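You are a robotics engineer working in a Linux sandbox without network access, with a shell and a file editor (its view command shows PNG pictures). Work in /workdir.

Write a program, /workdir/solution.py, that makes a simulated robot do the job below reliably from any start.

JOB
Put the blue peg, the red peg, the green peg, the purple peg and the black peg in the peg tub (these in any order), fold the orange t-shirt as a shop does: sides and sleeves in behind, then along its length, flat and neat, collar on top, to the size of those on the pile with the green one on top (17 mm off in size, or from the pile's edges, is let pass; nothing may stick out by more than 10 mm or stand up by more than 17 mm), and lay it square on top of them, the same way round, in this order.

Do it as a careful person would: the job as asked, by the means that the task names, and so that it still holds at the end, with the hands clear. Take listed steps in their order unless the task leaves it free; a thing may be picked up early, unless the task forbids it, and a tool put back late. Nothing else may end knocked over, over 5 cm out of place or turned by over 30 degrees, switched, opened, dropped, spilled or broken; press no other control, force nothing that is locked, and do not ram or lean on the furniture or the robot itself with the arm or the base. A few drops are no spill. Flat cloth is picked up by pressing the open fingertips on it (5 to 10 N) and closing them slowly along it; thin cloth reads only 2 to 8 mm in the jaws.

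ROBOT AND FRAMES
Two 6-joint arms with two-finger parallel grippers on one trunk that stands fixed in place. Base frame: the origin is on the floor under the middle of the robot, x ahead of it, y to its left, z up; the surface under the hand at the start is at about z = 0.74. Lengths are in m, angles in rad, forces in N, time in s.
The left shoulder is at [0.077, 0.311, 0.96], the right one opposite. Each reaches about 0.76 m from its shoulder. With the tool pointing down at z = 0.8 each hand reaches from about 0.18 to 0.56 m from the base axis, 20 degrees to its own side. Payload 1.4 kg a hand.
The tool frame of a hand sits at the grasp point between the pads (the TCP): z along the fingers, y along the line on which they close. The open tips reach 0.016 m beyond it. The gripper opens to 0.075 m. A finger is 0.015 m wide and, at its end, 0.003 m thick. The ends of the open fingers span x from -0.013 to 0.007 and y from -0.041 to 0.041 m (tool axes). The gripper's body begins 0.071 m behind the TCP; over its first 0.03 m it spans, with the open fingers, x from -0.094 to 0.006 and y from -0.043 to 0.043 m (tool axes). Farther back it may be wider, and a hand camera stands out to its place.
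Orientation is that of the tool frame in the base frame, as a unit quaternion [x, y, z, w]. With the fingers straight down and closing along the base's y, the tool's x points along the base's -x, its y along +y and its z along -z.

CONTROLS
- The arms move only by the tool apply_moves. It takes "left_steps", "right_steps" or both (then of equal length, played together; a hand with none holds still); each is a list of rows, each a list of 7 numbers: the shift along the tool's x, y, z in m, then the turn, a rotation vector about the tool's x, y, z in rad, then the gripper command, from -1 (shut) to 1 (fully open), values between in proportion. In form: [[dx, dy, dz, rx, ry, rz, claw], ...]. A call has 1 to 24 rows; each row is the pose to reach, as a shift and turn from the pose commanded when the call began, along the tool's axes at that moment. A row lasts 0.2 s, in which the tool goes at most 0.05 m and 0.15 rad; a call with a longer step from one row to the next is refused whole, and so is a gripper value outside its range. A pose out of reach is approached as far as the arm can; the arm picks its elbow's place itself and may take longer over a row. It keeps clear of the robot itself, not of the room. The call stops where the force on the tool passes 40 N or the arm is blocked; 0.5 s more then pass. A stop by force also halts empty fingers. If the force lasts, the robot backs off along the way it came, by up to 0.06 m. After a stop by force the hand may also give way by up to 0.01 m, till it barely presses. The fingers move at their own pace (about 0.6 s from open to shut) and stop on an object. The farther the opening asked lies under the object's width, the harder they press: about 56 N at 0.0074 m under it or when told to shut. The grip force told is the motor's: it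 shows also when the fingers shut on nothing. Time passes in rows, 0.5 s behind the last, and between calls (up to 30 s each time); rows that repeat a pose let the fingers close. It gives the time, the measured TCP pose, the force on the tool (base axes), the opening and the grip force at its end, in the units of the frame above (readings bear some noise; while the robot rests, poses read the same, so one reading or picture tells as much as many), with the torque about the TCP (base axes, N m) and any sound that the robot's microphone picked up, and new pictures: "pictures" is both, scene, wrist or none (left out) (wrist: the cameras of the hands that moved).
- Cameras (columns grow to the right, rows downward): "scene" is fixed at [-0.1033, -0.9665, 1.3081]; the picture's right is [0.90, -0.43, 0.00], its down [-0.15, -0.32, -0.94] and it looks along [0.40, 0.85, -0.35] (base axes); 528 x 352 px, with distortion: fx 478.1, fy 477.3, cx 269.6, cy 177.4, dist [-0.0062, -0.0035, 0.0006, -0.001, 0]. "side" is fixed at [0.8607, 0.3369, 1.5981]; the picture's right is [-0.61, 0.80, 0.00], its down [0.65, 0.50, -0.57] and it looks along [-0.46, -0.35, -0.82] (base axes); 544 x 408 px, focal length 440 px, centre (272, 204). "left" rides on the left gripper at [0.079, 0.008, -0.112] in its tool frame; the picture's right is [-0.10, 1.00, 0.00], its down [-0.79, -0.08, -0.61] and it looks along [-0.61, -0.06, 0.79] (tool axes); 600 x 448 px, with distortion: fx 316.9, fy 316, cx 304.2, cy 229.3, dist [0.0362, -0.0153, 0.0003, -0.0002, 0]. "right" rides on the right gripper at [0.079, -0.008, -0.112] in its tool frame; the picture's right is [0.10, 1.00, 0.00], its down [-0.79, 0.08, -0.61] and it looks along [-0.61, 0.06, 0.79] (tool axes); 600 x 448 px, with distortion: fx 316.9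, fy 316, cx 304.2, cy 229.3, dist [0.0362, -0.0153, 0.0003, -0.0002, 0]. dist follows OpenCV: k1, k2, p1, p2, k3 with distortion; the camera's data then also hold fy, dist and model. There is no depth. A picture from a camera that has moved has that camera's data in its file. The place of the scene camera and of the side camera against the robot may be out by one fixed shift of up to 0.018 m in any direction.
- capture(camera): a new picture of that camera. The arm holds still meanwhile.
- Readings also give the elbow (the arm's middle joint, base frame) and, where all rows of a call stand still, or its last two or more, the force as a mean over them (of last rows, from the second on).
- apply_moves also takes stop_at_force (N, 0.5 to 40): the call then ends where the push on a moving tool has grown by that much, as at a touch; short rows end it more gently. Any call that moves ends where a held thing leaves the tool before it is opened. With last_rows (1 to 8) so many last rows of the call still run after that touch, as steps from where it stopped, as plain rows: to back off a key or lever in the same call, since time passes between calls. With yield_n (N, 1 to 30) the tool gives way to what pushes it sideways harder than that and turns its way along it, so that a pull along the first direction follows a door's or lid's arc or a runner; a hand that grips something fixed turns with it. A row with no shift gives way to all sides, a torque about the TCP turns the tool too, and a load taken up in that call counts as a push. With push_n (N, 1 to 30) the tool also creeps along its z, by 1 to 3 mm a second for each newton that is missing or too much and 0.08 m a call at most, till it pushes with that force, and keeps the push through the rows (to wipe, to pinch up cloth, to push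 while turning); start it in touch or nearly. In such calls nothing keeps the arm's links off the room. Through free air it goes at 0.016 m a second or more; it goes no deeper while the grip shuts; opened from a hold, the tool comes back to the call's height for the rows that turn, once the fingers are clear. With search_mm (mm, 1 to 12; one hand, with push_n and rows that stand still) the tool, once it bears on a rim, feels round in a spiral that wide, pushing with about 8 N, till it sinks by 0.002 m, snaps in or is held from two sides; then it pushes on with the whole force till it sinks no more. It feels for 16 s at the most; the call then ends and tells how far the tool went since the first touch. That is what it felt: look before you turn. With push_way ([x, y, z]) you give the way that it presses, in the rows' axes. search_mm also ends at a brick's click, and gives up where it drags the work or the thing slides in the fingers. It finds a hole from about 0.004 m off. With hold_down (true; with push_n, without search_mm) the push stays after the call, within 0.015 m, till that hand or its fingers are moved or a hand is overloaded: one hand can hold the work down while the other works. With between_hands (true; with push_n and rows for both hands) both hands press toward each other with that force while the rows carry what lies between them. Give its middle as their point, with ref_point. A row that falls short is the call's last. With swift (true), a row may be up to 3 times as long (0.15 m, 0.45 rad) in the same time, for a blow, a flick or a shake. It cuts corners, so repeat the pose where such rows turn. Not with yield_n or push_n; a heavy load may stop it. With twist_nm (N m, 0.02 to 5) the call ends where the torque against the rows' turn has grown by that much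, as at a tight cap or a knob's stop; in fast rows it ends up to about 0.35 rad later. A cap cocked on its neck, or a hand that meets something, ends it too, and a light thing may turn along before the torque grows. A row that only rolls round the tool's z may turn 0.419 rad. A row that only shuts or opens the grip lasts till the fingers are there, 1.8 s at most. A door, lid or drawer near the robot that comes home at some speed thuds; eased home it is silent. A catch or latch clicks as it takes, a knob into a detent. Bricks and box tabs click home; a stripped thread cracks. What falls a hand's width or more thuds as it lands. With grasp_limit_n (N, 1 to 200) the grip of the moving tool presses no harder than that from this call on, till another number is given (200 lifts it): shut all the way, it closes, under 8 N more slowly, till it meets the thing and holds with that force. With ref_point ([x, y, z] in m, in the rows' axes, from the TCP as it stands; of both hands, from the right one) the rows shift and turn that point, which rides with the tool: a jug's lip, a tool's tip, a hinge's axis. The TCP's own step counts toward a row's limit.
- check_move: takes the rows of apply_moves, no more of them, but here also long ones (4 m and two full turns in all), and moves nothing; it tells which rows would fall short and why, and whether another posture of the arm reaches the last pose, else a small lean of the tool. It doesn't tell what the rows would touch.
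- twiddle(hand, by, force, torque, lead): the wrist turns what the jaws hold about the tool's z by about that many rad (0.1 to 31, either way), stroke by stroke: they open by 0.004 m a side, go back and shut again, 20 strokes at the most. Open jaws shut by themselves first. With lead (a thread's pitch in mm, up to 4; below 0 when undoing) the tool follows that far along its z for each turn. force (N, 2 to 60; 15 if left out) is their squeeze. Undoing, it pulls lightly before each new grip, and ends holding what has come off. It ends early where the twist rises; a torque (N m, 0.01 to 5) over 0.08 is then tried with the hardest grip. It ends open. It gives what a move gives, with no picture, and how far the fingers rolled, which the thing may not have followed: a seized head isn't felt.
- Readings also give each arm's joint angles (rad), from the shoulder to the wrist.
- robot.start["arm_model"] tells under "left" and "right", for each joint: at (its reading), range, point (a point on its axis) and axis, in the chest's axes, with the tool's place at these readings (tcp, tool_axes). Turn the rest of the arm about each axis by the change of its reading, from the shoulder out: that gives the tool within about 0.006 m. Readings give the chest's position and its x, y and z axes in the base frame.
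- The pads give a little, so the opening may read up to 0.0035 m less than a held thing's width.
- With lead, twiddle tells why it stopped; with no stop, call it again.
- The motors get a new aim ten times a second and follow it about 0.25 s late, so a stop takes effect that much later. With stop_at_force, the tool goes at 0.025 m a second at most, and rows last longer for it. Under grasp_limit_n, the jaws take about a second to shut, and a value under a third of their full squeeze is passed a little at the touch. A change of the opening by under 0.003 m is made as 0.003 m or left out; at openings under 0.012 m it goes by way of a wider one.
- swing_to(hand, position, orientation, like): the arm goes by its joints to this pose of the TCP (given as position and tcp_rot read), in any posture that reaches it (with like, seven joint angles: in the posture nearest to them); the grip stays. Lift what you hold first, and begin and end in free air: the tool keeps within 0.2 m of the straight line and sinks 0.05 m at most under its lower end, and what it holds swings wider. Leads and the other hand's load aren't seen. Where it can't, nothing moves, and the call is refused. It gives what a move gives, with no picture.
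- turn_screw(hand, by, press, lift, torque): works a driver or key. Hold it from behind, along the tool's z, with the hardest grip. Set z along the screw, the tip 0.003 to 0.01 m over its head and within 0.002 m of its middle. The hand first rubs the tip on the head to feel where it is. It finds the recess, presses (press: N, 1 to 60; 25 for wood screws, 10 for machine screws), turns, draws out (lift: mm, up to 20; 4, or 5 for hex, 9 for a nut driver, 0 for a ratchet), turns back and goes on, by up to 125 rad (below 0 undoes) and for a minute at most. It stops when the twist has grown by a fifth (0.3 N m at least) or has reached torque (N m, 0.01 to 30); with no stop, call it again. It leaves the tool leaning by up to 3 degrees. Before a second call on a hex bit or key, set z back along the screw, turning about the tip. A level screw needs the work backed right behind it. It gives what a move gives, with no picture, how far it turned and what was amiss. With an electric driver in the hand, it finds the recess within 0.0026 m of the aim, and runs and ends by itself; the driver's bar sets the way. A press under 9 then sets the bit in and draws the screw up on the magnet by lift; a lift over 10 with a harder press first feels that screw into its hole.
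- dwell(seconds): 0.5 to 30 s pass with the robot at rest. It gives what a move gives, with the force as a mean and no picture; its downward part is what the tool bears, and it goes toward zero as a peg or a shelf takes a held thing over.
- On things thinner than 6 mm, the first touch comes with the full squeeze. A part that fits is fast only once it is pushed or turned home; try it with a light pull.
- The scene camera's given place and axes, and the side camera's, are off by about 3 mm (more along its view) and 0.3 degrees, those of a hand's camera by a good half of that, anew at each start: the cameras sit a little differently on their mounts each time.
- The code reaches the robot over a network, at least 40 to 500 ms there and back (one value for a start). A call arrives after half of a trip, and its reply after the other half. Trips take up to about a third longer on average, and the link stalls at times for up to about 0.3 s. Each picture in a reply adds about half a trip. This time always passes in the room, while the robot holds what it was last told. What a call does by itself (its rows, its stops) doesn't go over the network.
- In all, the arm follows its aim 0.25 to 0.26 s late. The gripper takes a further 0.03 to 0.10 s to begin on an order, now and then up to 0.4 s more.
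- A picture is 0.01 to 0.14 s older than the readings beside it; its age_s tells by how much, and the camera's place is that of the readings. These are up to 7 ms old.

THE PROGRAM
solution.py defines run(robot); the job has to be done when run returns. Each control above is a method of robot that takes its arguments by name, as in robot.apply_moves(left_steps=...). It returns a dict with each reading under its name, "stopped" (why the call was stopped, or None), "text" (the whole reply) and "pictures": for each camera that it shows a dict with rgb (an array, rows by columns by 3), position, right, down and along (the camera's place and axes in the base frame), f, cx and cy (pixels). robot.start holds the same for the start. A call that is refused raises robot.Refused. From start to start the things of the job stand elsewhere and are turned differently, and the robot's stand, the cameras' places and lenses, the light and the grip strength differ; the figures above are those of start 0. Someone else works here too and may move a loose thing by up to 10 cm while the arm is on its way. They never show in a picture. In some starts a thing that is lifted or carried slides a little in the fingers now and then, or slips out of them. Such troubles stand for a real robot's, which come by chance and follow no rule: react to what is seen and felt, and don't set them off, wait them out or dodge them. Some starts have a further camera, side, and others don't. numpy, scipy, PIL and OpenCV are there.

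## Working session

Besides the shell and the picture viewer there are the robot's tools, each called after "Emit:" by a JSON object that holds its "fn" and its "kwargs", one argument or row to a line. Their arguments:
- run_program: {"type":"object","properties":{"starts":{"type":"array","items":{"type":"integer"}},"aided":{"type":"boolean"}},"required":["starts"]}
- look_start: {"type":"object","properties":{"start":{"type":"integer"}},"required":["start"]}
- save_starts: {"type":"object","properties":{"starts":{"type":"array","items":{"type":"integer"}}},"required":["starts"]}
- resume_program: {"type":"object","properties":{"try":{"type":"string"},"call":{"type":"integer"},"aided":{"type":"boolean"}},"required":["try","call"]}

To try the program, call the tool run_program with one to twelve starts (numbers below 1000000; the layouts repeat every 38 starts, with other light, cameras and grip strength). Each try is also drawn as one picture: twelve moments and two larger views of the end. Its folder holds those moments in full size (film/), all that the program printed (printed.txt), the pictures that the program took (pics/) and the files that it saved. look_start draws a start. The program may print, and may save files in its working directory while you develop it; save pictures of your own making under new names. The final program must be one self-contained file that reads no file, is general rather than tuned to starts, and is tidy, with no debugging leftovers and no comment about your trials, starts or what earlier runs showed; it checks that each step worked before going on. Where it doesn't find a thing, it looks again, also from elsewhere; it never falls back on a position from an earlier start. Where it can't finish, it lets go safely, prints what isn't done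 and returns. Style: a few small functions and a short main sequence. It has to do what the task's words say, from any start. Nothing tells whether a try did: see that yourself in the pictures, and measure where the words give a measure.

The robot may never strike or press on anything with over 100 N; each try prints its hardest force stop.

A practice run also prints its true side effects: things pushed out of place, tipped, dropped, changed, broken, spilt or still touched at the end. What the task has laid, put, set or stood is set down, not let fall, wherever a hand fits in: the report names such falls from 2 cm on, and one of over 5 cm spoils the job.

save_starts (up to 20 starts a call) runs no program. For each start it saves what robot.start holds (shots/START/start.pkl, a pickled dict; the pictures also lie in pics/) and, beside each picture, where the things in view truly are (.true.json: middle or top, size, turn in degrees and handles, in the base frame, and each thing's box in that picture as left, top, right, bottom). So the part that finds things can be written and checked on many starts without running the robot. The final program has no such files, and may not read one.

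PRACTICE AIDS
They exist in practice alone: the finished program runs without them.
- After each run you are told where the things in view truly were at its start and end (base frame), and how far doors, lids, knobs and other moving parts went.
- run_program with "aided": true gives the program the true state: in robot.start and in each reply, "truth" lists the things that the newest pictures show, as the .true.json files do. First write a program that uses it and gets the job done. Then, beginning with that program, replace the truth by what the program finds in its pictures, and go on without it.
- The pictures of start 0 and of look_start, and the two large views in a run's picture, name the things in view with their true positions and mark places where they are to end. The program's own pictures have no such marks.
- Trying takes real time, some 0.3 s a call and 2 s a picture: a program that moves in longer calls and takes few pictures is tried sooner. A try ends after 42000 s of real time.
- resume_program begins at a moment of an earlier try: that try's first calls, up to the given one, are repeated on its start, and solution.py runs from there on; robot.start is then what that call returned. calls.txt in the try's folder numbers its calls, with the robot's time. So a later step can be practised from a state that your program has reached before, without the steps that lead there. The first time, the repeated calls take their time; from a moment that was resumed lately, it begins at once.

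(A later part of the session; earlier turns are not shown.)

```bash
cd /workdir; cat src/a_arm.py
```

```text
from contextlib import suppress
from functools import cached_property
from itertools import product

import cv2
import numpy as np
from scipy.optimize import least_squares
from scipy.spatial import cKDTree
from scipy.spatial.transform import Rotation

rad = np.radians
UP = np.array([0.0, 0.0, 1.0])
TABLE = 0.74
TRAVEL = 0.85                                   # fingertips at this height clear everything on the table
OPEN = 0.075
TIP = np.array([-0.003, 0.0, 0.016])            # middle of the fingertips, from the TCP
EYE = np.array([0.082, 0.0, -0.128])            # hand camera, from the fingertips
WRIST = np.array([-0.041, 0.0, -0.1823])        # where the last two axes meet, from the fingertips
HAND = np.array([EYE, [0.045, 0, -0.14], WRIST, [0, 0.055, -0.1], [0, -0.055, -0.1], [-0.08, 0.04, -0.1], [-0.08, -0.04, -0.1]])
BULK = np.array([0.028, 0.015, 0.045, 0.018, 0.018, 0.018, 0.018])     # radii of balls round the hand's points
LINKS = 0.264, 0.2522, 0.0739                   # upper arm, forearm and wrist
CROOK = 0.2402                                  # the elbow's reading when the arm is straight
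JOINTS = [0, 1, 3, 4, 5, 6]                     # the readings that belong to real joints
DEAD_BAND = rad([0.3, 1.25, 1.05, 1.25, 0.75, 1.05])   # how far friction makes each joint trail
STIFFNESS = np.array([80.0, 80.0, 80.0, 10.0, 10.0, 10.0])


class Failed(Exception):
    """A step that cannot be finished."""


# ---------------------------------------------------------------- geometry

def rot(v):
    return cv2.Rodrigues(np.asarray(v, float))[0]


def rotvec(R):
    return Rotation.from_matrix(R).as_rotvec()


def heading(a):
    return np.array([np.cos(a), np.sin(a), 0.0])


def angle(v):
    return np.arctan2(v[1], v[0])


def wrap(a, period=2 * np.pi):
    return (a + period / 2) % period - period / 2


def at(p, z):
    return np.array([p[0], p[1], z])


def blend(R0, R1, share):
    return R0 @ rot(share * rotvec(R0.T @ R1))


def pointing(yaw, tilt=0.0, side=0.0, spin=0.0):
    """Fingers down, closing across the heading yaw. Tilt swings the tips along it, side to its left,
    and spin turns the hand to the left about its fingers."""
    return rot(yaw * UP) @ rot([side, 0, 0]) @ rot([0, -tilt, 0]) @ rot(spin * UP) @ np.diag([-1.0, 1.0, -1.0])


def placed(pose, points, z=TABLE):
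    """Points given in the frame of a pose (x, y, yaw), in the base frame."""
    points = np.asarray(points, float)
    return at(pose, z) + points[..., :1] * heading(pose[2]) + points[..., 1:2] * heading(pose[2] + np.pi / 2)


def local(pose, points):
    """Base points in the frame of a pose: along its heading, and to the left of it."""
    d = np.asarray(points)[..., :2] - np.asarray(pose[:2])
    return np.stack([d @ heading(pose[2])[:2], d @ heading(pose[2] + np.pi / 2)[:2]], -1)


def box_distance(points, pose, size, top):
    """How far points are from a box that stands on the table."""
    beyond = np.c_[np.abs(local(pose, points)) - np.asarray(size) / 2, points[:, 2] - top]
    return np.linalg.norm(np.maximum(beyond, 0), axis=1)


# ---------------------------------------------------------------- arms

class Arm:
    """Kinematics and planning of one arm. Poses are those of the fingertips; planned steps wait in a queue."""

    def __init__(self, start, name, obstacles):
        model, chest = start["arm_model"][name], np.array(start["chest position"])
        self.name, self.side, self.obstacles = name, 1 if name == "left" else -1, obstacles
        self.home = np.array(model["at"])[JOINTS]
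        self.limits = np.array(model["range"])[JOINTS]
        self.limits[2] = 0.3, 2.9
        self.points = np.array(model["point"])[JOINTS] + chest
        self.axes = np.array(model["axis"])[JOINTS]
        self.axes /= np.linalg.norm(self.axes, axis=1, keepdims=True)
        self.tcp = np.array(model["tcp"]) + chest
        self.frame = Rotation.from_matrix(np.array(model["tool_axes"]).T).as_matrix()
        self.errors, self.shift = np.zeros(15), np.zeros(3)
        self.usual = self.solve(at(self.points[0] + [0.36, 0, 0], TABLE), pointing(0))
        self.white = table_colour(start["pictures"][name]["rgb"])
        self.read(start)
        self.sync()
        self.gap = OPEN

    def read(self, reply):
        self.q = np.array(reply[self.name + "_joint angles"])[JOINTS]
        self.opening = reply[self.name + "_opening"]
        self.reading = (np.array(reply[self.name + "_position"]),
                        Rotation.from_quat(reply[self.name + "_tcp_rot"]).as_matrix())

    def sync(self):
        """Plans on from where the arm is."""
        self.command, self.aim, self.wanted = self.reading, self.q, self.q
        self.trail, self.bias, self.queue = np.zeros(6), np.zeros(6), []

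    def correct(self, errors):
        """Takes joint offsets (6), the camera's mount (6) and the fingertips' error in the usual posture (3)."""
        self.errors = errors
        self.shift = self.chain(self.usual)[0] - self.chain(self.usual + errors[:6])[0] + errors[12:]

    def chain(self, q):
        """Fingertip position and orientation as the robot reckons them, and how each joint raises the tips."""
        R, t, points, axes = np.eye(3), np.zeros(3), np.empty((6, 3)), np.empty((6, 3))
        for j in range(6):
            points[j], axes[j] = R @ self.points[j] + t, R @ self.axes[j]
            turn = rot(self.axes[j] * (q[j] - self.home[j]))
            t = t + R @ (self.points[j] - turn @ self.points[j])
            R = R @ turn
        tip = R @ (self.tcp + self.frame @ TIP) + t
        return tip, R @ self.frame, axes[:, 0] * (tip - points)[:, 1] - axes[:, 1] * (tip - points)[:, 0]

    def corrected(self, q):
        tip, R, _ = self.chain(q + self.errors[:6])
        return tip + self.shift, R

    def pose(self):
        return self.corrected(self.q)

    def goal(self):
        return self.corrected(self.aim)

    def bearing(self, p):
        return angle(np.asarray(p)[:2] - self.points[0, :2])

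    def span(self, p):
        return np.linalg.norm(np.asarray(p)[:2] - self.points[0, :2])

    def solve(self, p, R, margin=0.03):
        """Joint angles for a pose, or None if it is out of reach."""
        wrist, (upper, fore, last) = p - self.shift + R @ WRIST, LINKS
        waist = self.bearing(wrist)
        R = rot(-waist * UP) @ R
        pitch, sway = np.arctan2(R[0, 2], R[2, 2]) % (2 * np.pi), -np.arcsin(R[1, 2])
        out = self.span(wrist) - self.span(self.points[1]) - last * np.sin(pitch)
        up = wrist[2] - self.points[1, 2] - last * np.cos(pitch)
        elbow = np.arccos(np.clip((out ** 2 + up ** 2 - upper ** 2 - fore ** 2) / (2 * upper * fore), -1, 1))
        shoulder = np.arctan2(out, up) - np.arctan2(fore * np.sin(elbow), upper + fore * np.cos(elbow))
        roll = angle((rot([0, pitch, 0]) @ rot([sway, 0, 0])).T @ R[:, 0])
        waist, sway, roll = np.sign(self.axes[0, 2]) * np.array([waist, sway, roll])
        q = np.array([waist, shoulder, elbow + CROOK, pitch - shoulder - elbow - CROOK, sway + np.pi / 2, roll]) - self.errors[:6]
        inside = (q > self.limits[:, 0] + margin) & (q < self.limits[:, 1] - margin)
        return q if inside.all() and elbow > 4 * margin else None

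    def clear(self, p, R):
        """Whether the hand's body and camera keep off the table, the trunk and the known things."""
        balls = p + HAND @ R.T
        gaps = [box_distance(balls, *box) for box in self.obstacles.values()]
        return (np.min([balls[:, 2] - TABLE, *gaps], 0) > BULK).all()

    def reaches(self, p, R):
        return self.solve(p, R, margin=0.08) is not None and self.clear(p, R)

    def step(self, p, R, gap=None, press=0.0):
        """Plans one step; at either end of its reach the hand leans as it needs."""
        for lean in rad(sorted(range(30, -31, -2), key=abs)):
            q = self.solve(p, rot(lean * heading(self.bearing(p) - np.pi / 2)) @ R, margin=0.05)
            if q is not None:
                self.aim = q
                return self.stay(1, gap, press)
        raise Failed(f"the place {np.round(p, 2)} is out of the {self.name} arm's reach")

    def stay(self, count=1, gap=None, press=0.0):
        self.gap = self.gap if gap is None else gap
        self.queue += [(self.aim, self.gap, press)] * count
        return self

    def line(self, p, R=None, gap=None, press=0.0, pace=0.03):
        """Plans a straight line from the last planned pose."""
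        p0, R0 = self.goal()
        turn = rotvec(R0.T @ (R0 if R is None else R))
        count = int(max(np.linalg.norm(p - p0) / pace, np.linalg.norm(turn) / 0.11) - 0.01) + 1
        for s in np.arange(1, count + 1) / count:
            self.step(p0 + s * (p - p0), R0 @ rot(s * turn), gap, press)
        return self

    def swing(self, p, R, gap=None, pace=0.04):
        """Plans a way through joint space that neither sags nor comes near the trunk."""
        q0, q1, p0 = self.aim, self.solve(p, R), self.goal()[0]
        if q1 is None:
            return self.step(p, R)
        self.bias = np.zeros(6)
        count = int(max(np.linalg.norm(p - p0), np.abs(q1 - q0).max() * 0.3) / pace) + 1
        for s in np.arange(1, count) / count:
            self.aim = q0 + s * (q1 - q0)
            tip, frame = self.goal()
            tip[2] = max(tip[2], p0[2] + s * (p[2] - p0[2]))
            places = [tip + out * heading(self.bearing(tip)) for out in np.arange(0, 0.15, 0.005)]
            places = [c for c in places if self.clear(c, frame)][:1]
            if places and self.solve(places[0], frame) is not None:
                self.aim = self.solve(places[0], frame)
            self.stay(1, gap)
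        return self.step(p, R, gap)

    def above(self, p, R):
        """A place over p at travelling height, drawn back or out as far as the arm needs."""
        places = [at(p, max(p[2], TRAVEL)) + out * heading(self.bearing(p)) for out in sorted(np.arange(-0.1, 0.1, 0.01), key=abs)]
        return next((c for c in places if self.reaches(c, R)), p)

    def trim(self):
        """Changes the joints' lead so that those that came to rest off their aim go on to it, or back."""
        error, lead = self.aim - self.q, DEAD_BAND * self.trail + self.bias
        pull = self.aim + lead - self.q
        off = np.abs(error) > rad([0.1, 0.15, 0.15, 0.3, 0.3, 0.6])
        lead = np.where(off, np.where(error * pull > 0, lead + error, -0.6 * pull), lead)
        self.trail = np.where(off, np.sign(error), self.trail)
        self.bias = np.clip(lead - DEAD_BAND * self.trail, -rad(2), rad(2))
        return self.stay()

    def order(self, q, gap, press):
        """The TCP command for a step; it leads the joints by their friction and adds the wanted downward push."""
        self.trail = np.clip(self.trail + (q - self.wanted) / rad(0.25), -1, 1)
        self.wanted = q
        lead = DEAD_BAND * self.trail + self.bias - press * self.chain(q)[2] / STIFFNESS
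        tip, R, _ = self.chain(np.clip(q + lead, self.limits[:, 0] + 0.005, self.limits[:, 1] - 0.005))
        return tip - R @ TIP, R, 2 * gap / OPEN - 1


class Rig:
    """Both arms and their cameras."""

    def __init__(self, robot):
        self.robot = robot
        self.obstacles = {"trunk": ((0, 0, 0), (0.33, 0.95), 0.85), "shoulders": ((0, 0, 0), (0.24, 0.9), 1.05)}
        self.left, self.right = self.arms = [Arm(robot.start, name, self.obstacles) for name in ("left", "right")]

    def read(self, reply):
        for arm in self.arms:
            arm.read(reply)
        return reply

    def rows(self, arms):
        """Empties the arms' queues into rows of commands, one for each arm, that are short enough to play."""
        rows = [[(*arm.command, None) for arm in arms]]
        for i in range(max(len(arm.queue) for arm in arms)):
            pairs = [(last, arm.order(*arm.queue[min(i, len(arm.queue) - 1)])) for arm, last in zip(arms, rows[-1])]
            count = 1 + int(max(max(np.linalg.norm(b[0] - a[0]) / 0.049, np.linalg.norm(rotvec(a[1].T @ b[1])) / 0.148)
                                for a, b in pairs))
            for s in np.arange(1, count + 1) / count:
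                rows.append([(a[0] + s * (b[0] - a[0]), blend(a[1], b[1], s), b[2]) for a, b in pairs])
        for arm in arms:
            arm.queue = []
        return rows[1:]

    def play(self):
        """Plays what is planned for both arms together; tells whether it ran to its end."""
        arms = [arm for arm in self.arms if arm.queue]
        rows = self.rows(arms) if arms else []
        while rows:
            part, rows, call = rows[:24], rows[24:], {}
            for k, arm in enumerate(arms):
                p0, R0 = arm.command
                call[arm.name + "_steps"] = [[*(R0.T @ (p - p0)).tolist(), *rotvec(R0.T @ R).tolist(), float(claw)]
                                             for p, R, claw in (row[k] for row in part)]
                arm.command = part[-1][k][:2]
            reply = self.read(self.robot.apply_moves(**call))
            if reply["stopped"] or "out of reach" in reply["text"]:
                self.anchor(self.arms if reply["stopped"] else arms, reply)
                return False
        return True

    def anchor(self, arms, reply):
        """After a move that fell short, makes the pose that was reached the commanded one."""
        for arm in arms:
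            arm.sync()
        for arm in arms:
            with suppress(self.robot.Refused):
                self.read(self.robot.swing_to(hand=arm.name, position=reply[arm.name + "_position"],
                                              orientation=reply[arm.name + "_tcp_rot"], like=reply[arm.name + "_joint angles"]))

    def settle(self, *arms, within=0.002):
        """Plays the plan and works off what friction has left of the way, with the hands in free air."""
        done = self.play()
        for _ in range(3):
            for arm in arms:
                if done and np.linalg.norm(arm.pose()[0] - arm.goal()[0]) > within:
                    arm.trim()
            done = done and self.play()
        return done

    def go(self, arm, p, R, gap=None):
        """Takes the hand to a pose by a way that clears the things on the table."""
        if arm.goal()[0][2] < TRAVEL - 0.01:
            arm.line(arm.above(*arm.goal()), pace=0.04)
        arm.swing(arm.above(p, R), R, gap)
        if p[2] < TRAVEL:
            arm.line(p)
        return self.play() and np.linalg.norm(arm.pose()[0] - p) < 0.03

    def park(self, arm):
        place = np.array([0.28, 0.3 if arm is self.left else -0.42, 1.0])
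        if np.linalg.norm(arm.goal()[0] - place) > 0.01:
            self.go(arm, place, pointing(0, rad(5)), OPEN)

    def look(self, arm):
        return Picture(self.robot.capture(camera=arm.name)["pictures"][arm.name], arm)

    def overlook(self, arm, target, height, yaw, gap=None):
        """A picture of a place from as straight above as the arm can, the picture's down about along yaw."""
        out = arm.bearing(target)
        ways = product(np.arange(-0.2, 0.5, 0.025), (0, 0.3, 0.6), height * np.array([1, 0.94, 0.88, 0.8]))
        for back, share, high in sorted(ways, key=lambda w: abs(w[0]) + 0.2 * w[1] - 2.5 * w[2]):
            R = rot(-np.arctan2(back, high) * heading(out + np.pi / 2)) @ pointing(yaw + share * wrap(out - yaw), rad(-22))
            p = at(target, TABLE + high) - back * heading(out) - R @ EYE
            if arm.reaches(p, R):
                self.go(arm, p, R, gap)
                break
        return self.look(arm)
```

```bash
cd /workdir; cat src/b_see.py
```

```text
# ---------------------------------------------------------------- seeing

def table_colour(rgb, known=None):
    """The colour of the bright plain surfaces in a picture, or the known one if it shows few of them."""
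    pixels = rgb[::3, ::3].reshape(-1, 3).astype(np.float32) + 1
    plain = pixels[(pixels.min(1) > 0.66 * pixels.max(1)) & (pixels.mean(1) > (60 if known is None else 0.6 * known.mean()))]
    if known is not None and len(plain) < 0.1 * len(pixels):
        return known
    return np.median(plain[plain.sum(1) > 0.85 * np.percentile(plain.sum(1), 90)], 0)


class Picture:
    """A picture of a hand camera. Its place follows the arm's calibration."""

    def __init__(self, data, arm):
        self.arm, self.q = arm, arm.q
        self.colour = cv2.GaussianBlur(data["rgb"].astype(np.float32), (0, 0), 0.8) / table_colour(data["rgb"], arm.white)
        self.K = np.array([[data["f"], 0, data["cx"]], [0, data.get("fy", data["f"]), data["cy"]], [0, 0, 1.0]])
        self.dist = np.array(data.get("dist", np.zeros(5)), float)
        tip, R = arm.chain(self.q)[:2]
        self.mount = R.T @ (data["position"] - tip), R.T @ np.array([data["right"], data["down"], data["along"]]).T

    def place(self):
        tip, R = self.arm.corrected(self.q)[:2]
        return tip + R @ (self.mount[0] + self.arm.errors[6:9]), R @ rot(self.arm.errors[9:12]) @ self.mount[1]

    def rays(self, pixels):
        if not len(pixels):
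            return np.zeros((0, 3))
        flat = cv2.undistortPoints(np.asarray(pixels, float).reshape(-1, 1, 2), self.K, self.dist)[:, 0]
        rays = np.c_[flat, np.ones(len(flat))]
        return rays / np.linalg.norm(rays, axis=1, keepdims=True)

    def ground(self, pixels, z):
        """Where the pixels' rays meet the height z."""
        c, R = self.place()
        d = self.rays(pixels) @ R.T
        return c + d * ((z - c[2]) / np.minimum(d[:, 2], -1e-3))[:, None]

    def sample(self, image, points):
        """An image's values at a grid of base points; NaN where these are not seen."""
        c, R = self.place()
        seen = (points - c) @ R
        flat = seen[..., :2] / np.maximum(seen[..., 2:], 1e-4)
        r2 = np.minimum((flat ** 2).sum(-1, keepdims=True), 3)
        xy = flat * (1 + self.dist[0] * r2 + self.dist[1] * r2 ** 2) * self.K.diagonal()[:2] + self.K[:2, 2]
        xy = np.clip(xy, -9, 2000).astype(np.float32)
        return cv2.remap(np.where(self.hidden, np.nan, image).astype(np.float32), xy[..., 0], xy[..., 1],
                         cv2.INTER_LINEAR, borderValue=np.nan)

    @cached_property
    def dark(self):
        _, saturation, value = self.hsv
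        return (value < 0.2) | ((value < 0.38) & (saturation < 0.45))

    @cached_property
    def hidden(self):
        """The robot's own dark parts and the picture's border."""
        labels = cv2.connectedComponents(self.dark.astype(np.uint8))[1]
        own = np.isin(labels, labels[-1][labels[-1] > 0]).astype(np.uint8)
        own[[0, -1]] = own[:, [0, -1]] = 1
        return cv2.dilate(own, np.ones((7, 7))) > 0

    @cached_property
    def hsv(self):
        return np.moveaxis(cv2.cvtColor(self.colour, cv2.COLOR_RGB2HSV), -1, 0)

    def mask(self, name):
        hue, saturation, value = self.hsv
        if name == "black":
            found = self.dark & (saturation < 0.6) & ~self.hidden
        else:
            middle, reach, least = HUES[name]
            found = (np.abs(wrap(hue - middle, 360)) < reach) & (saturation > least) & (saturation * value > 0.09)
        return cv2.morphologyEx(found.astype(np.uint8), cv2.MORPH_OPEN, np.ones((3, 3)))

    def blobs(self, name, least=100):
        """For each patch of a colour, the pixels of its outline that are seen steeply and not hidden."""
        found, across = [], np.arange(-4, 5.01, 0.5)
        for c in cv2.findContours(self.mask(name), cv2.RETR_EXTERNAL, cv2.CHAIN_APPROX_NONE)[0]:
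            if cv2.contourArea(c) < least:
                continue
            t = (np.roll(c, -3, 0) - np.roll(c, 3, 0))[:, 0]
            keep = ~self.hidden[c[:, 0, 1], c[:, 0, 0]] & t.any(1)
            keep &= (self.rays(c[:, 0]) @ self.place()[1].T)[:, 2] < -0.4
            if keep.sum() < 12:
                continue
            c, n = c[keep, 0], (np.c_[-t[:, 1], t[:, 0]] / np.linalg.norm(t + 1e-6, axis=1, keepdims=True))[keep]
            xy = (c[:, None] + n[:, None] * across[:, None]).astype(np.float32)
            v = cv2.remap(self.colour, xy[..., 0], xy[..., 1], cv2.INTER_LINEAR, borderMode=cv2.BORDER_REPLICATE)
            if name != "black":
                v = v - v.mean(2, keepdims=True)
            step = v[:, :1] - v[:, -1:]
            share = np.clip(((v - v[:, -1:]) * step).sum(2) / ((step ** 2).sum(2) + 1e-6), 0, 1)
            found.append(c + n * (across[0] - 0.25 + 0.5 * share.sum(1, keepdims=True)))
        return found

    @cached_property
    def cloth(self):
        """The outline of the orange shirt, as pixels."""
        return np.vstack([np.zeros((0, 2))] + self.blobs("orange", 1500))


HUES = {"orange": (23, 11, 0.5), "yellow": (52, 14, 0.5), "green": (135, 45, 0.2),
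        "red": (355, 14, 0.5), "blue": (215, 28, 0.4), "purple": (280, 32, 0.3)}


CORNERS = np.array([[0.5, 0.5], [0.5, -0.5], [-0.5, -0.5], [-0.5, 0.5]])
PEG, TUB, RIM = np.array([0.076, 0.022]), np.array([0.123, 0.123]), TABLE + 0.06


def hull(pixels):
    """Those of an outline's pixels that lie on its convex hull."""
    return pixels[nearest_side(pixels, cv2.convexHull(pixels.astype(np.float32))[:, 0])[1] < 1.5]


def fit_box(pic, pixels, heights, size=None):
    """Pose (x, y, yaw along its length) and size of a box that fills an outline between some heights."""
    layers = np.array([pic.ground(pixels, z)[:, :2] for z in heights])
    (x, y), sides, turn = cv2.minAreaRect((layers.mean(0) * 1000).astype(np.float32))
    guess = np.array([x / 1000, y / 1000, rad(turn + 90 * (sides[0] < sides[1])), max(sides) / 1000, min(sides) / 1000])

    def misfit(v):
        return (np.abs(local(v, layers)) - (v[3:] if size is None else np.array(size)) / 2).max(2).min(0)

    best = guess
    for scale in (0.006, 0.0015):
        best = least_squares(lambda v: np.r_[misfit(v), (v - guess) * [0.05, 0.05, 0, 0.05, 0.05]], best, loss="cauchy", f_scale=scale,
                             x_scale=[1, 1, 10, 1, 1]).x
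    return best[:3], best[3:], np.median(np.abs(misfit(best)))


# The shirt's outline as it lies open: distance from the hem, and from the middle line.
HALF = np.array([[0.0, 0.166], [0.267, 0.166], [0.2505, 0.2045], [0.3444, 0.2615], [0.4028, 0.1653],
                 [0.4424, 0.0674], [0.4536, 0.0543], [0.4428, 0.0311], [0.439, 0.0]])
OUTLINE = np.vstack([HALF, HALF[-2::-1] * [1, -1]])
CLOTH = TABLE + 0.002


def match_shirt(pics):
    """The rough pose (middle of the hem, heading to the collar) of the open shirt, and how well it fits."""
    cell = 0.005
    grid = np.stack(np.meshgrid(np.arange(-0.1, 1.2, cell), np.arange(-1.0, 0.6, cell), [CLOTH], indexing="ij"), -1)[:, :, 0]
    seen = np.sign(np.nansum([p.sample(2.0 * p.mask("orange") - 1, grid) for p in pics], 0)).astype(np.float32)
    best = 0, None
    for yaw in rad(np.arange(-40, 41, 4)):
        inside = np.zeros((160, 160), np.uint8)
        cv2.fillPoly(inside, [np.int32(placed((0.2, 0.4, yaw), OUTLINE)[:, 1::-1] / cell)], 1)
        template = 2.0 * inside - cv2.dilate(inside, np.ones((17, 17)))
        _, score, _, (col, row) = cv2.minMaxLoc(cv2.matchTemplate(seen, template.astype(np.float32), cv2.TM_CCORR))
        if score / np.abs(template).sum() > best[0]:
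            best = score / np.abs(template).sum(), np.r_[grid[row, col, :2] + [0.2, 0.4], yaw]
    return best[::-1]


def nearest_side(points, polygon):
    """For each point, the index of the nearest side of a polygon and the distance to it."""
    d = np.roll(polygon, -1, 0) - polygon
    t = np.clip(((points[:, None] - polygon) * d).sum(2) / (d * d).sum(1), 0, 1)
    gap = np.linalg.norm(points[:, None] - polygon - t[..., None] * d, axis=2)
    return gap.argmin(1), gap.min(1)


def calibrate(arm, pics, shirt):
    """Fits an arm's errors and the open shirt's pose to the outlines in that arm's pictures."""
    spread = np.r_[rad([1.0, 0.8, 1.3, 2.5, 2.0, 2.5]), [0.002] * 3, rad([0.3] * 3), [0.003] * 3]

    def misfit(x, views):
        arm.correct(x[3:])
        corners, out = placed(x[:3], OUTLINE, CLOTH), []
        for pic, rays, sides in views:
            c, R = pic.place()
            n = np.cross(corners - c, np.roll(corners, -1, 0) - c)
            out.append(pic.K[0, 0] * ((n / np.linalg.norm(n, axis=1, keepdims=True))[sides] * (rays @ R.T)).sum(1))
        return np.concatenate(out)

    def cost(x, views, scale):
        e = misfit(x, views)
        return np.r_[0.3 * e / (1 + (e / scale) ** 2) ** 0.3, (x[:3] - shirt) / 0.1, x[3:] / spread]

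    x = np.r_[shirt, arm.errors]
    for scale in (20, 8, 3, 1.5, 1.5):
        views = []
        for pic in pics:
            points = local(x[:3], pic.ground(pic.cloth[::6], CLOTH))
            sides, gap = nearest_side(points, OUTLINE)
            views.append((pic, pic.rays(pic.cloth[::6][gap < 0.06]), sides[gap < 0.06]))
        if sum(len(v[1]) for v in views) < 30:
            raise Failed("too little of the shirt is seen")
        x = least_squares(cost, x, args=(views, scale), x_scale=0.01, max_nfev=6).x
    return x[:3], np.median(np.abs(misfit(x, views)))


def align(known, points, pose, step=0.04):
    """The pose near a guess at which a known part of the shirt's outline lies on the seen points."""
    if min(len(known), len(points)) < 30:
        raise Failed("too little of the shirt is seen")
    tree, middle = cKDTree(points[:, :2]), known.mean(0)
    known, best = known[::len(known) // 200 + 1] - middle, np.r_[placed(pose, middle)[:2], pose[2]]
    moves = np.array(list(product((0, -1, 1, -2, 2), repeat=3))) * [1, 1, 2.5]
    while step > 0.0005:
        best = min(best + step * moves, key=lambda x: np.minimum(tree.query(placed(x, known)[:, :2])[0], step + 0.006).mean())
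        step /= 2
    return np.r_[placed(best, -middle)[:2], best[2]]


def frame_round(points, yaw):
    """The pose of the box with a given heading that encloses an outline, and the box's size."""
    low, high = np.percentile(local((0, 0, yaw), points), [1, 99], axis=0)
    return np.r_[placed((0, 0, yaw), (low + high) / 2)[:2], yaw], high - low


def median(values):
    if len(values) < 3:
        raise Failed("an edge of the shirt is not where it should be")
    return np.median(values)


def edge_at(outline, u, side):
    """How far from the middle line an outline lies on one side, about u along it."""
    v = side * outline[np.abs(outline[:, 0] - u) < 0.025, 1]
    return median(v[v > 0.04])


def table_edge(pic, shirt):
    """The x up to which the table is seen to go on in front of the hem."""
    x = shirt[0] - np.arange(0.015, 0.2, 0.002)
    grid = np.stack(np.meshgrid(x, shirt[1] + np.arange(-0.08, 0.08, 0.005), [TABLE]), -1)[:, :, 0]
    light = np.nan_to_num(pic.sample(pic.colour.mean(2), grid))
    ends = np.abs(light[:, 4:] - light[:, :-4]) > 0.07 * light[:, :-4]
    ends[:, -1] = True
    return np.median(x[ends.argmax(1)[light[:, 0] > 0]]) if light[:, 0].any() else x[0]


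def see_pile(pic):
    """Pose (middle, heading to the collar) of the green shirt, or None; its print lies away from the collar."""
    for pixels in sorted(pic.blobs("green", 1500), key=len, reverse=True):
        pose, size, error = fit_box(pic, pixels, TABLE + np.array([0.028, 0.036]))
        spots = np.stack(np.meshgrid(np.linspace(-0.4, 0.4, 60) * size[0], np.linspace(-0.35, 0.35, 30) * size[1]), -1)
        printed = pic.sample(pic.colour[..., 0] > 0.6, placed(pose, spots, TABLE + 0.04)) > 0.5
        if np.abs(size - [0.207, 0.176]).max() < 0.022 and error < 0.004 and printed.any():
            return frame_round(pic.ground(pixels, TABLE + 0.032), wrap(pose[2] + np.pi * (spots[printed, 0].mean() > 0)))[0]
    return None


def see_peg(pic, colour):
    """Pose (middle, heading along it) of a peg that lies on the table, or None."""
    found = []
    for pixels in pic.blobs(colour, 120):
        if np.ptp(pic.ground(pixels, TABLE), axis=0).max() < 0.13:
            pose, size, error = fit_box(pic, hull(pixels), TABLE + np.array([0.002, 0.008, 0.015]))
            around = pic.sample(pic.hsv[2], placed(pose, CORNERS[None] * (PEG + 0.03)))
            if abs(size[0] - PEG[0]) < 0.016 and abs(size[1] - PEG[1]) < 0.011 and pose[0] > 0.13 and (around > 0.4).sum() > 1:
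                found.append((np.abs(size - PEG).sum() + error, pose))
    return min(found, key=lambda f: f[0])[1] if found else None


def see_tub(pic):
    """Pose of the yellow tub, or None."""
    patches = [b for b in pic.blobs("yellow", 300) if np.ptp(pic.ground(b, RIM), axis=0).max() > 0.04]
    if patches:
        pixels = np.vstack(patches)[::2]
        pose, _, error = fit_box(pic, pixels, np.linspace(TABLE + 0.004, RIM, 7), TUB)
        if error < 0.003 and np.ptp(local(pose, pic.ground(pixels, RIM)), axis=0).min() > 0.09:
            return pose
    return None
```

```bash
cd /workdir; cat src/c_pegs.py; cat dev/harness.py; cat dev/x9.py; cat dev/fk.sh
```

```text
# ---------------------------------------------------------------- finding the things

def find_shirt(rig):
    """The pose of the open shirt; its outline also serves to calibrate both arms."""
    pics = []
    for place, yaw in (((0.42, -0.25), 90), ((0.45, -0.25), -70), ((0.45, 0.0), 70), ((0.55, -0.5), -90)):
        pics.append(rig.overlook(rig.right, place, 0.4, rad(yaw)))
        shirt, score = match_shirt(pics)
        if score > 0.55 and len(pics) > 1:
            break
    if score < 0.45:
        raise Failed("the orange t-shirt was not found")
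    rig.obstacles["beyond the table"] = (0.5, shirt[1] + 1.22, 0), (2.0, 1.0), 2.0
    views = {rig.right: ((0.0, -0.12, 0.3, -80), (0.32, -0.22, 0.23, -10), (0.36, 0.15, 0.28, 30), (0.03, 0.12, 0.24, 50)),
             rig.left: ((0.22, 0.05, 0.4, -90), (0.03, 0.14, 0.23, -60), (0.32, 0.2, 0.24, -40), (0.25, 0.15, 0.35, 20),
                        (0.03, 0.1, 0.3, -130))}
    for arm in (rig.right, rig.left):
        pics = [pic for pic in pics if pic.arm is arm]
        pics += [rig.overlook(arm, placed(shirt, (u, v)), height, rad(yaw)) for u, v, height, yaw in views[arm]]
        fitted, error = calibrate(arm, pics, shirt)
        note(rig, "found", arm.name, fitted, "err", error, "offs", np.degrees(arm.errors[:6]), arm.errors[6:9], arm.errors[12:])
        shirt = fitted if arm is rig.right else shirt
        rig.park(arm)
    return shirt


def search(rig, arm, name, see, places):
    """Looks over one place after another, and then again from another side, till a thing is seen."""
    for yaw, place in product((90, -30), places):
        found = see(rig.overlook(arm, place, 0.4, rad(yaw) * np.sign(arm.bearing(place) + 0.3)))
        if found is not None:
            return found
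    raise Failed(f"the {name} was not found")


# ---------------------------------------------------------------- the pegs

COLOURS = ["blue", "red", "green", "purple", "black"]
SLOTS = [(-0.02, 0), (0.02, 0), (-0.015, 1), (0.015, 1), (0.0, 2)]      # off the tub's middle, and the layer
LEFT = [(0.08, 0.35), (0.3, 0.36), (0.08, 0.5), (0.08, 0.15), (0.33, 0.52), (0.33, 0.15)]     # places to search, from the hem


def cheapest(options, fits, what):
    """The cheapest of some (cost, position, orientation) that fits."""
    for _, p, R in sorted(options, key=lambda o: o[0]):
        if fits(p, R):
            return p, R
    raise Failed(f"{what} is out of reach")


def mouth(p, R):
    """The place over the tub's rim from which the hand goes down to p."""
    return at(p, RIM + 0.02) - 0.008 * at(R[:, 2], 0)


def tub_pose(arm, tub, slot, axis=None):
    """The hand's pose for setting a peg, whose axis in the hand is given, down in a slot of the tub."""
    fingers = np.array([[x, y * (0.016 + 0.28 * s), -s] for s in np.arange(0, 0.09, 0.01) for x in (0.009, -0.01 - 0.9 * s) for y in (-1, 1)])
    options, out = [], arm.bearing(tub)
    for turn, tilt in product(rad(np.arange(-40, 41, 10)), rad(np.arange(0, 56, 5))):
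        R = pointing(out + turn, tilt)
        slant = 0.0 if axis is None else abs(R[2] @ axis)
        ends = np.outer([-1, 1], R[:, 0] * PEG[0] / 2 / np.linalg.norm(R[:2, 0]))
        for along, share, lift in product((0, 0.007, 0.014), (1, 0.7), (0, 0.008, 0.016, 0.03)):
            p = placed((*tub[:2], out + turn), (along, share * slot[0]), TABLE + 0.009 + 0.015 * slot[1] + slant * PEG[0] / 2 + lift)
            low = p + fingers @ R.T
            room = 0.058 - np.abs(local(tub, np.vstack([low[low[:, 2] < RIM], p + ends, mouth(p, R) + ends]))).max()
            if room > 0.003:
                options.append((lift + 0.03 * slant + 0.01 * abs(tilt - 0.3) + 0.005 * abs(turn) + 0.02 * (1 - share)
                                + 3 * max(0.013 - room, 0), p, R))
    return cheapest(options, lambda p, R: arm.reaches(p, R) and arm.reaches(mouth(p, R), R), "the tub")


def peg_pose(arm, peg, tilt):
    """The hand's pose for taking a peg across its width, with about the given tilt."""
    options = [(abs(t - tilt) + 2 * abs(side) + 0.1 * abs(wrap(yaw - arm.bearing(peg))), at(peg, TABLE + 0.005 + 0.004 * abs(t)), pointing(yaw, t, side))
               for yaw, t, side in product((peg[2], peg[2] + np.pi), rad(np.arange(-35, 41, 5)), rad(np.arange(-30, 31, 10)))]
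    return cheapest(options, lambda p, R: arm.reaches(p, R) and arm.reaches(p + 0.024 * UP, R), "a peg")


def take_peg(rig, arm, colour, peg, tilt):
    """Takes a peg after a close look; gives its axis in the hand, or None if it is not held."""
    for _ in range(3):
        R = peg_pose(arm, peg, tilt)[1]
        before, peg = peg, see_peg(rig.overlook(arm, peg, 0.235, angle(-R[:, 0])), colour)
        note(rig, colour, before, peg)
        if peg is None:
            return None
        if np.linalg.norm(peg[:2] - before[:2]) < 0.02:
            break
    p, R = peg_pose(arm, peg, tilt)
    rig.go(arm, p + 0.024 * UP, R, 0.046)
    rig.settle(arm, within=0.003)
    arm.line(p, pace=0.008).stay().stay(4, gap=0.0)
    rig.play()
    note(rig, "grip", arm=arm)
    arm.line(arm.goal()[0] + 0.025 * UP).line(arm.above(*arm.goal()))
    rig.play()
    return R.T @ heading(peg[2]) if 0.01 < arm.opening < 0.03 else None


def see_tub_again(rig, arm, tub, places):
    """The tub's pose from close by."""
    for _ in range(3):
        before, tub = tub, see_tub(rig.overlook(arm, tub, 0.27, arm.bearing(tub)))
        note(rig, "tub", before, tub, arm=arm)
        if tub is None:
            tub = search(rig, arm, "peg tub", see_tub, [before, *places])
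        rig.obstacles["tub"] = tub, TUB, RIM
        if np.linalg.norm(tub[:2] - before[:2]) < 0.025:
            break
    return tub


def put_peg(rig, arm, slot, axis, places):
    """Sets the held peg down in the tub; tells whether it stayed in the hand till then."""
    for attempt in range(3):
        tub = see_tub_again(rig, arm, rig.obstacles["tub"][0], places)
        p, R = tub_pose(arm, tub, (slot[0] / (1 + attempt), slot[1]), axis)
        if arm.opening < 0.01:
            return False
        arm.swing(arm.above(p, R), R).line(mouth(p, R))
        if rig.settle(arm, within=0.003):
            arm.line(p, pace=0.012).stay()
            rig.play()
        note(rig, "down", p, arm=arm)
        held, inside = arm.opening > 0.01, np.linalg.norm(arm.pose()[0] - p) < 0.022 + 0.008 * attempt
        if inside:
            arm.stay(3, gap=max(arm.opening, 0.015) + 0.009)
        arm.line(mouth(p, R), R, pace=0.02).line(arm.above(p, R))
        rig.play()
        if inside:
            return held
    raise Failed("a peg could not be lowered into the tub")


def clear_pegs(rig, shirt):
    """Puts every peg that lies on the table in the tub."""
    arm, places = rig.left, placed(shirt, LEFT)
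    rig.obstacles["tub"] = search(rig, arm, "peg tub", see_tub, places[1:]), TUB, RIM
    left, known, tries = set(COLOURS), {}, dict.fromkeys(COLOURS, 0)

    def see_pegs(pic):
        seen = {colour: see_peg(pic, colour) for colour in COLOURS}
        known.update({c: peg for c, peg in seen.items() if peg is not None and np.abs(local(rig.obstacles["tub"][0], peg)).max() > 0.065})
        return known or None

    while left:
        if not known:
            search(rig, arm, " and the ".join(f"{colour} peg" for colour in left), see_pegs, places)
        left |= set(known)
        tub, slot = rig.obstacles["tub"][0], SLOTS[-len(left)]
        colour = min(known, key=lambda c: (tries[c], np.linalg.norm(known[c][:2] - tub[:2])))
        tries[colour] += 1
        if tries[colour] > 5:
            raise Failed(f"not in the tub: {', '.join(left)}")
        axis = take_peg(rig, arm, colour, known.pop(colour), np.arccos(-tub_pose(arm, tub, slot)[1][2, 2]) / tries[colour])
        if axis is not None and put_peg(rig, arm, slot, axis, places):
            left.remove(colour)
        arm.gap = OPEN
        if not left:
            see_pegs(rig.overlook(arm, tub, 0.4, -np.pi / 2))
            left = set(known)
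    rig.park(arm)


# ---------------------------------------------------------------- development harness
import os, pickle, time, traceback
np.set_printoptions(precision=4, suppress=True, linewidth=200)
T0 = time.time()
def say(*a):
    with open('dev.txt', 'a') as f:
        print('[%5.1f|%4.0f]' % (Spy.t, time.time() - T0), *[round(float(x), 4) if isinstance(x, (float, np.floating)) else x for x in a], file=f)
class Spy:
    t = 0.0
    def __init__(s, robot):
        Spy.me = s; s.r = robot; s.start = robot.start; s.Refused = robot.Refused; s.n = 0; s.log = []; s.truth = robot.start.get('truth'); s.last = robot.start
    def __getattr__(s, name):
        f = getattr(s.r, name)
        def call(**kw):
            r = f(**kw); s.n += 1
            Spy.t = r.get('t', Spy.t); s.truth = r.get('truth', s.truth)
            if 'left_opening' in r: s.last = r
            if r.get('stopped'): say('STOPPED', s.n, r['stopped'][:90])
            elif 'out of reach' in r.get('text', ''): say('SHORT', s.n, r['text'].split('as the arm can:')[-1].split('\n')[0][:100])
            s.log.append((name, dict(kw), {k: v for k, v in r.items() if k != 'pictures'}))
            return r
        return call
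def start_no():
    import re
    m = re.search(r'start(\d+)', os.getcwd()); return int(m.group(1)) if m else 0
SNAP = [0]
def ortho(pic, z=0.745, x=(0.12, 0.84), y=(-0.9, 0.15), res=0.0015):
    X, Y = np.meshgrid(np.arange(x[1], x[0], -res), np.arange(y[1], y[0], -res), indexing='ij')
    G = np.stack([X, Y, np.full(X.shape, z)], -1)
    return np.nan_to_num(np.dstack([pic.sample(pic.colour[..., k], G) for k in (2, 1, 0)]) * 215).clip(0, 255).astype(np.uint8)
def keep(im, tag):
    SNAP[0] += 1; cv2.imwrite('s%02d_%s.jpg' % (SNAP[0], tag), im, [1, 93])
def note(rig, tag, *a, arm=None, snap=False, pics=(), truth=None):
    r = Spy.me
    for t in (r.truth or []) if truth else []:
        if truth + ' t-shirt' in t['name']: a += ('TRUE', t['centre'][:2], t.get('yaw', ''))
    if arm:
        p, R = arm.pose(); g, G = arm.goal(); h = arm.name
        a += ('err', ((p - g) * 1000).round(1), 'tilt %.0f' % np.degrees(np.arccos(-R[2, 2])), 'Fz', r.last[h + '_contact_force'][2], 'open', arm.opening, 'grip', r.last[h + '_gripper_force'])
    if pics and r.truth:
        a += tuple('top %.3f' % t['top_z'] for t in r.truth if 'orange' in t['name'])
    say('#%d' % r.n, tag, *a)
    if snap: keep(r.capture(camera=arm.name)['pictures'][arm.name]['rgb'][..., ::-1], tag)
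    for p in pics: keep((p.colour[..., ::-1] * 215).clip(0, 255).astype(np.uint8), tag)
def run(robot):
    spy = Spy(robot)
    try:
        experiment(spy)
    except Exception:
        say(traceback.format_exc()[-700:]); print(traceback.format_exc()[-200:])
    finally:
        pickle.dump((robot.start, spy.log), open('log.pkl', 'wb'))
def save(rig, tag, **kw):
    """State for a later resume."""
    arms = {a.name: {k: v for k, v in a.__dict__.items() if k != 'obstacles'} for a in rig.arms}
    pickle.dump((rig.robot.n, arms, rig.obstacles, kw), open(tag + '.pkl', 'wb')); say('saved', tag, 'call', rig.robot.n)
def restore(robot, run, tag):
    n, arms, obstacles, kw = pickle.load(open('/workdir/runs/%s/%s.pkl' % (run, tag), 'rb'))
    rig = Rig.__new__(Rig); rig.robot, rig.obstacles, rig.arms = robot, obstacles, []
    for name in ('left', 'right'):
        a = Arm.__new__(Arm); a.__dict__.update(arms[name]); a.obstacles = obstacles; rig.arms.append(a)
    rig.left, rig.right = rig.arms; robot.n = n
    robot.last = [r for _, _, r in pickle.load(open('/workdir/runs/%s/log.pkl' % run, 'rb'))[1][:n] if 'left_opening' in r][-1]
    return rig, kw

def probe(rig, pile):
    out = []
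    for arm in (rig.right, rig.left):
        p = placed(pile, (-0.09, arm.side * 0.07), PILE_TOP + 0.035)
        rig.go(arm, p, stance(arm, p, pile[2] - arm.side * np.pi / 2, arm.side * 15, 25, 25), OPEN)
        pic = rig.look(arm); blobs = pic.blobs('green', 1500)
        try:
            pts = local(pile, pic.ground(max(blobs, key=len), TABLE + 0.03))
            out.append([median(pts[(np.abs(arm.side * pts[:, 1] - 0.06) < 0.015) & (pts[:, 0] < -0.07), 0]), arm.side * edge_at(pts, -0.06, arm.side)])
        except Exception as e:
            out.append([np.nan] * 2)
    return np.ravel(out)

ORDER = [1, 35, 21, 33, 11, 34, 27, 0, 17, 24, 10, 25]
def experiment(robot):
    k = ORDER.index(start_no() % 38) if start_no() % 38 in ORDER else 0
    P.update(fold_gap=(0.045, 0.038)[k % 2], sweep=(0.04, 0.04, 0.055)[k % 3], good=0.008); say(P)
    rig = Rig(robot)
    rig.park(rig.left)
    shirt = find_shirt(rig)
    try:
        clear_pegs(rig, shirt)
    except Failed as e:
        say('PEGS FAILED', e); put_down(rig); rig.park(rig.left)
    say('pegs done', '#%d' % robot.n)
    find_pile(rig, placed(shirt, [(0.17, -0.42), (0.17, -0.55), (0.0, -0.45), (0.33, -0.45)]))
    shirt, outline = see_shirt(rig, shirt, RIM_POINTS)
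    edge = table_edge(rig.overlook(rig.right, shirt, 0.35, rad(-80)), shirt)
    for side in (-1, 1):
        shirt, outline = fold_side(rig, shirt, outline, side, edge)
    save(rig, 'strip', shirt=shirt, outline=outline, edge=edge)
    packet = fold_length(rig, shirt, outline, edge); save(rig, 'packet', packet=packet, edge=edge)
    stack(rig, packet, edge)
    rig.park(rig.right)
    say('FINISHED')
python3 dev/fake.py "$@" >/dev/null; for n in "$@"; do echo $n $(tail -n 2 /tmp/fake_start$n/dev.txt | cut -c1-130 | tr '\n' ' '); done
```

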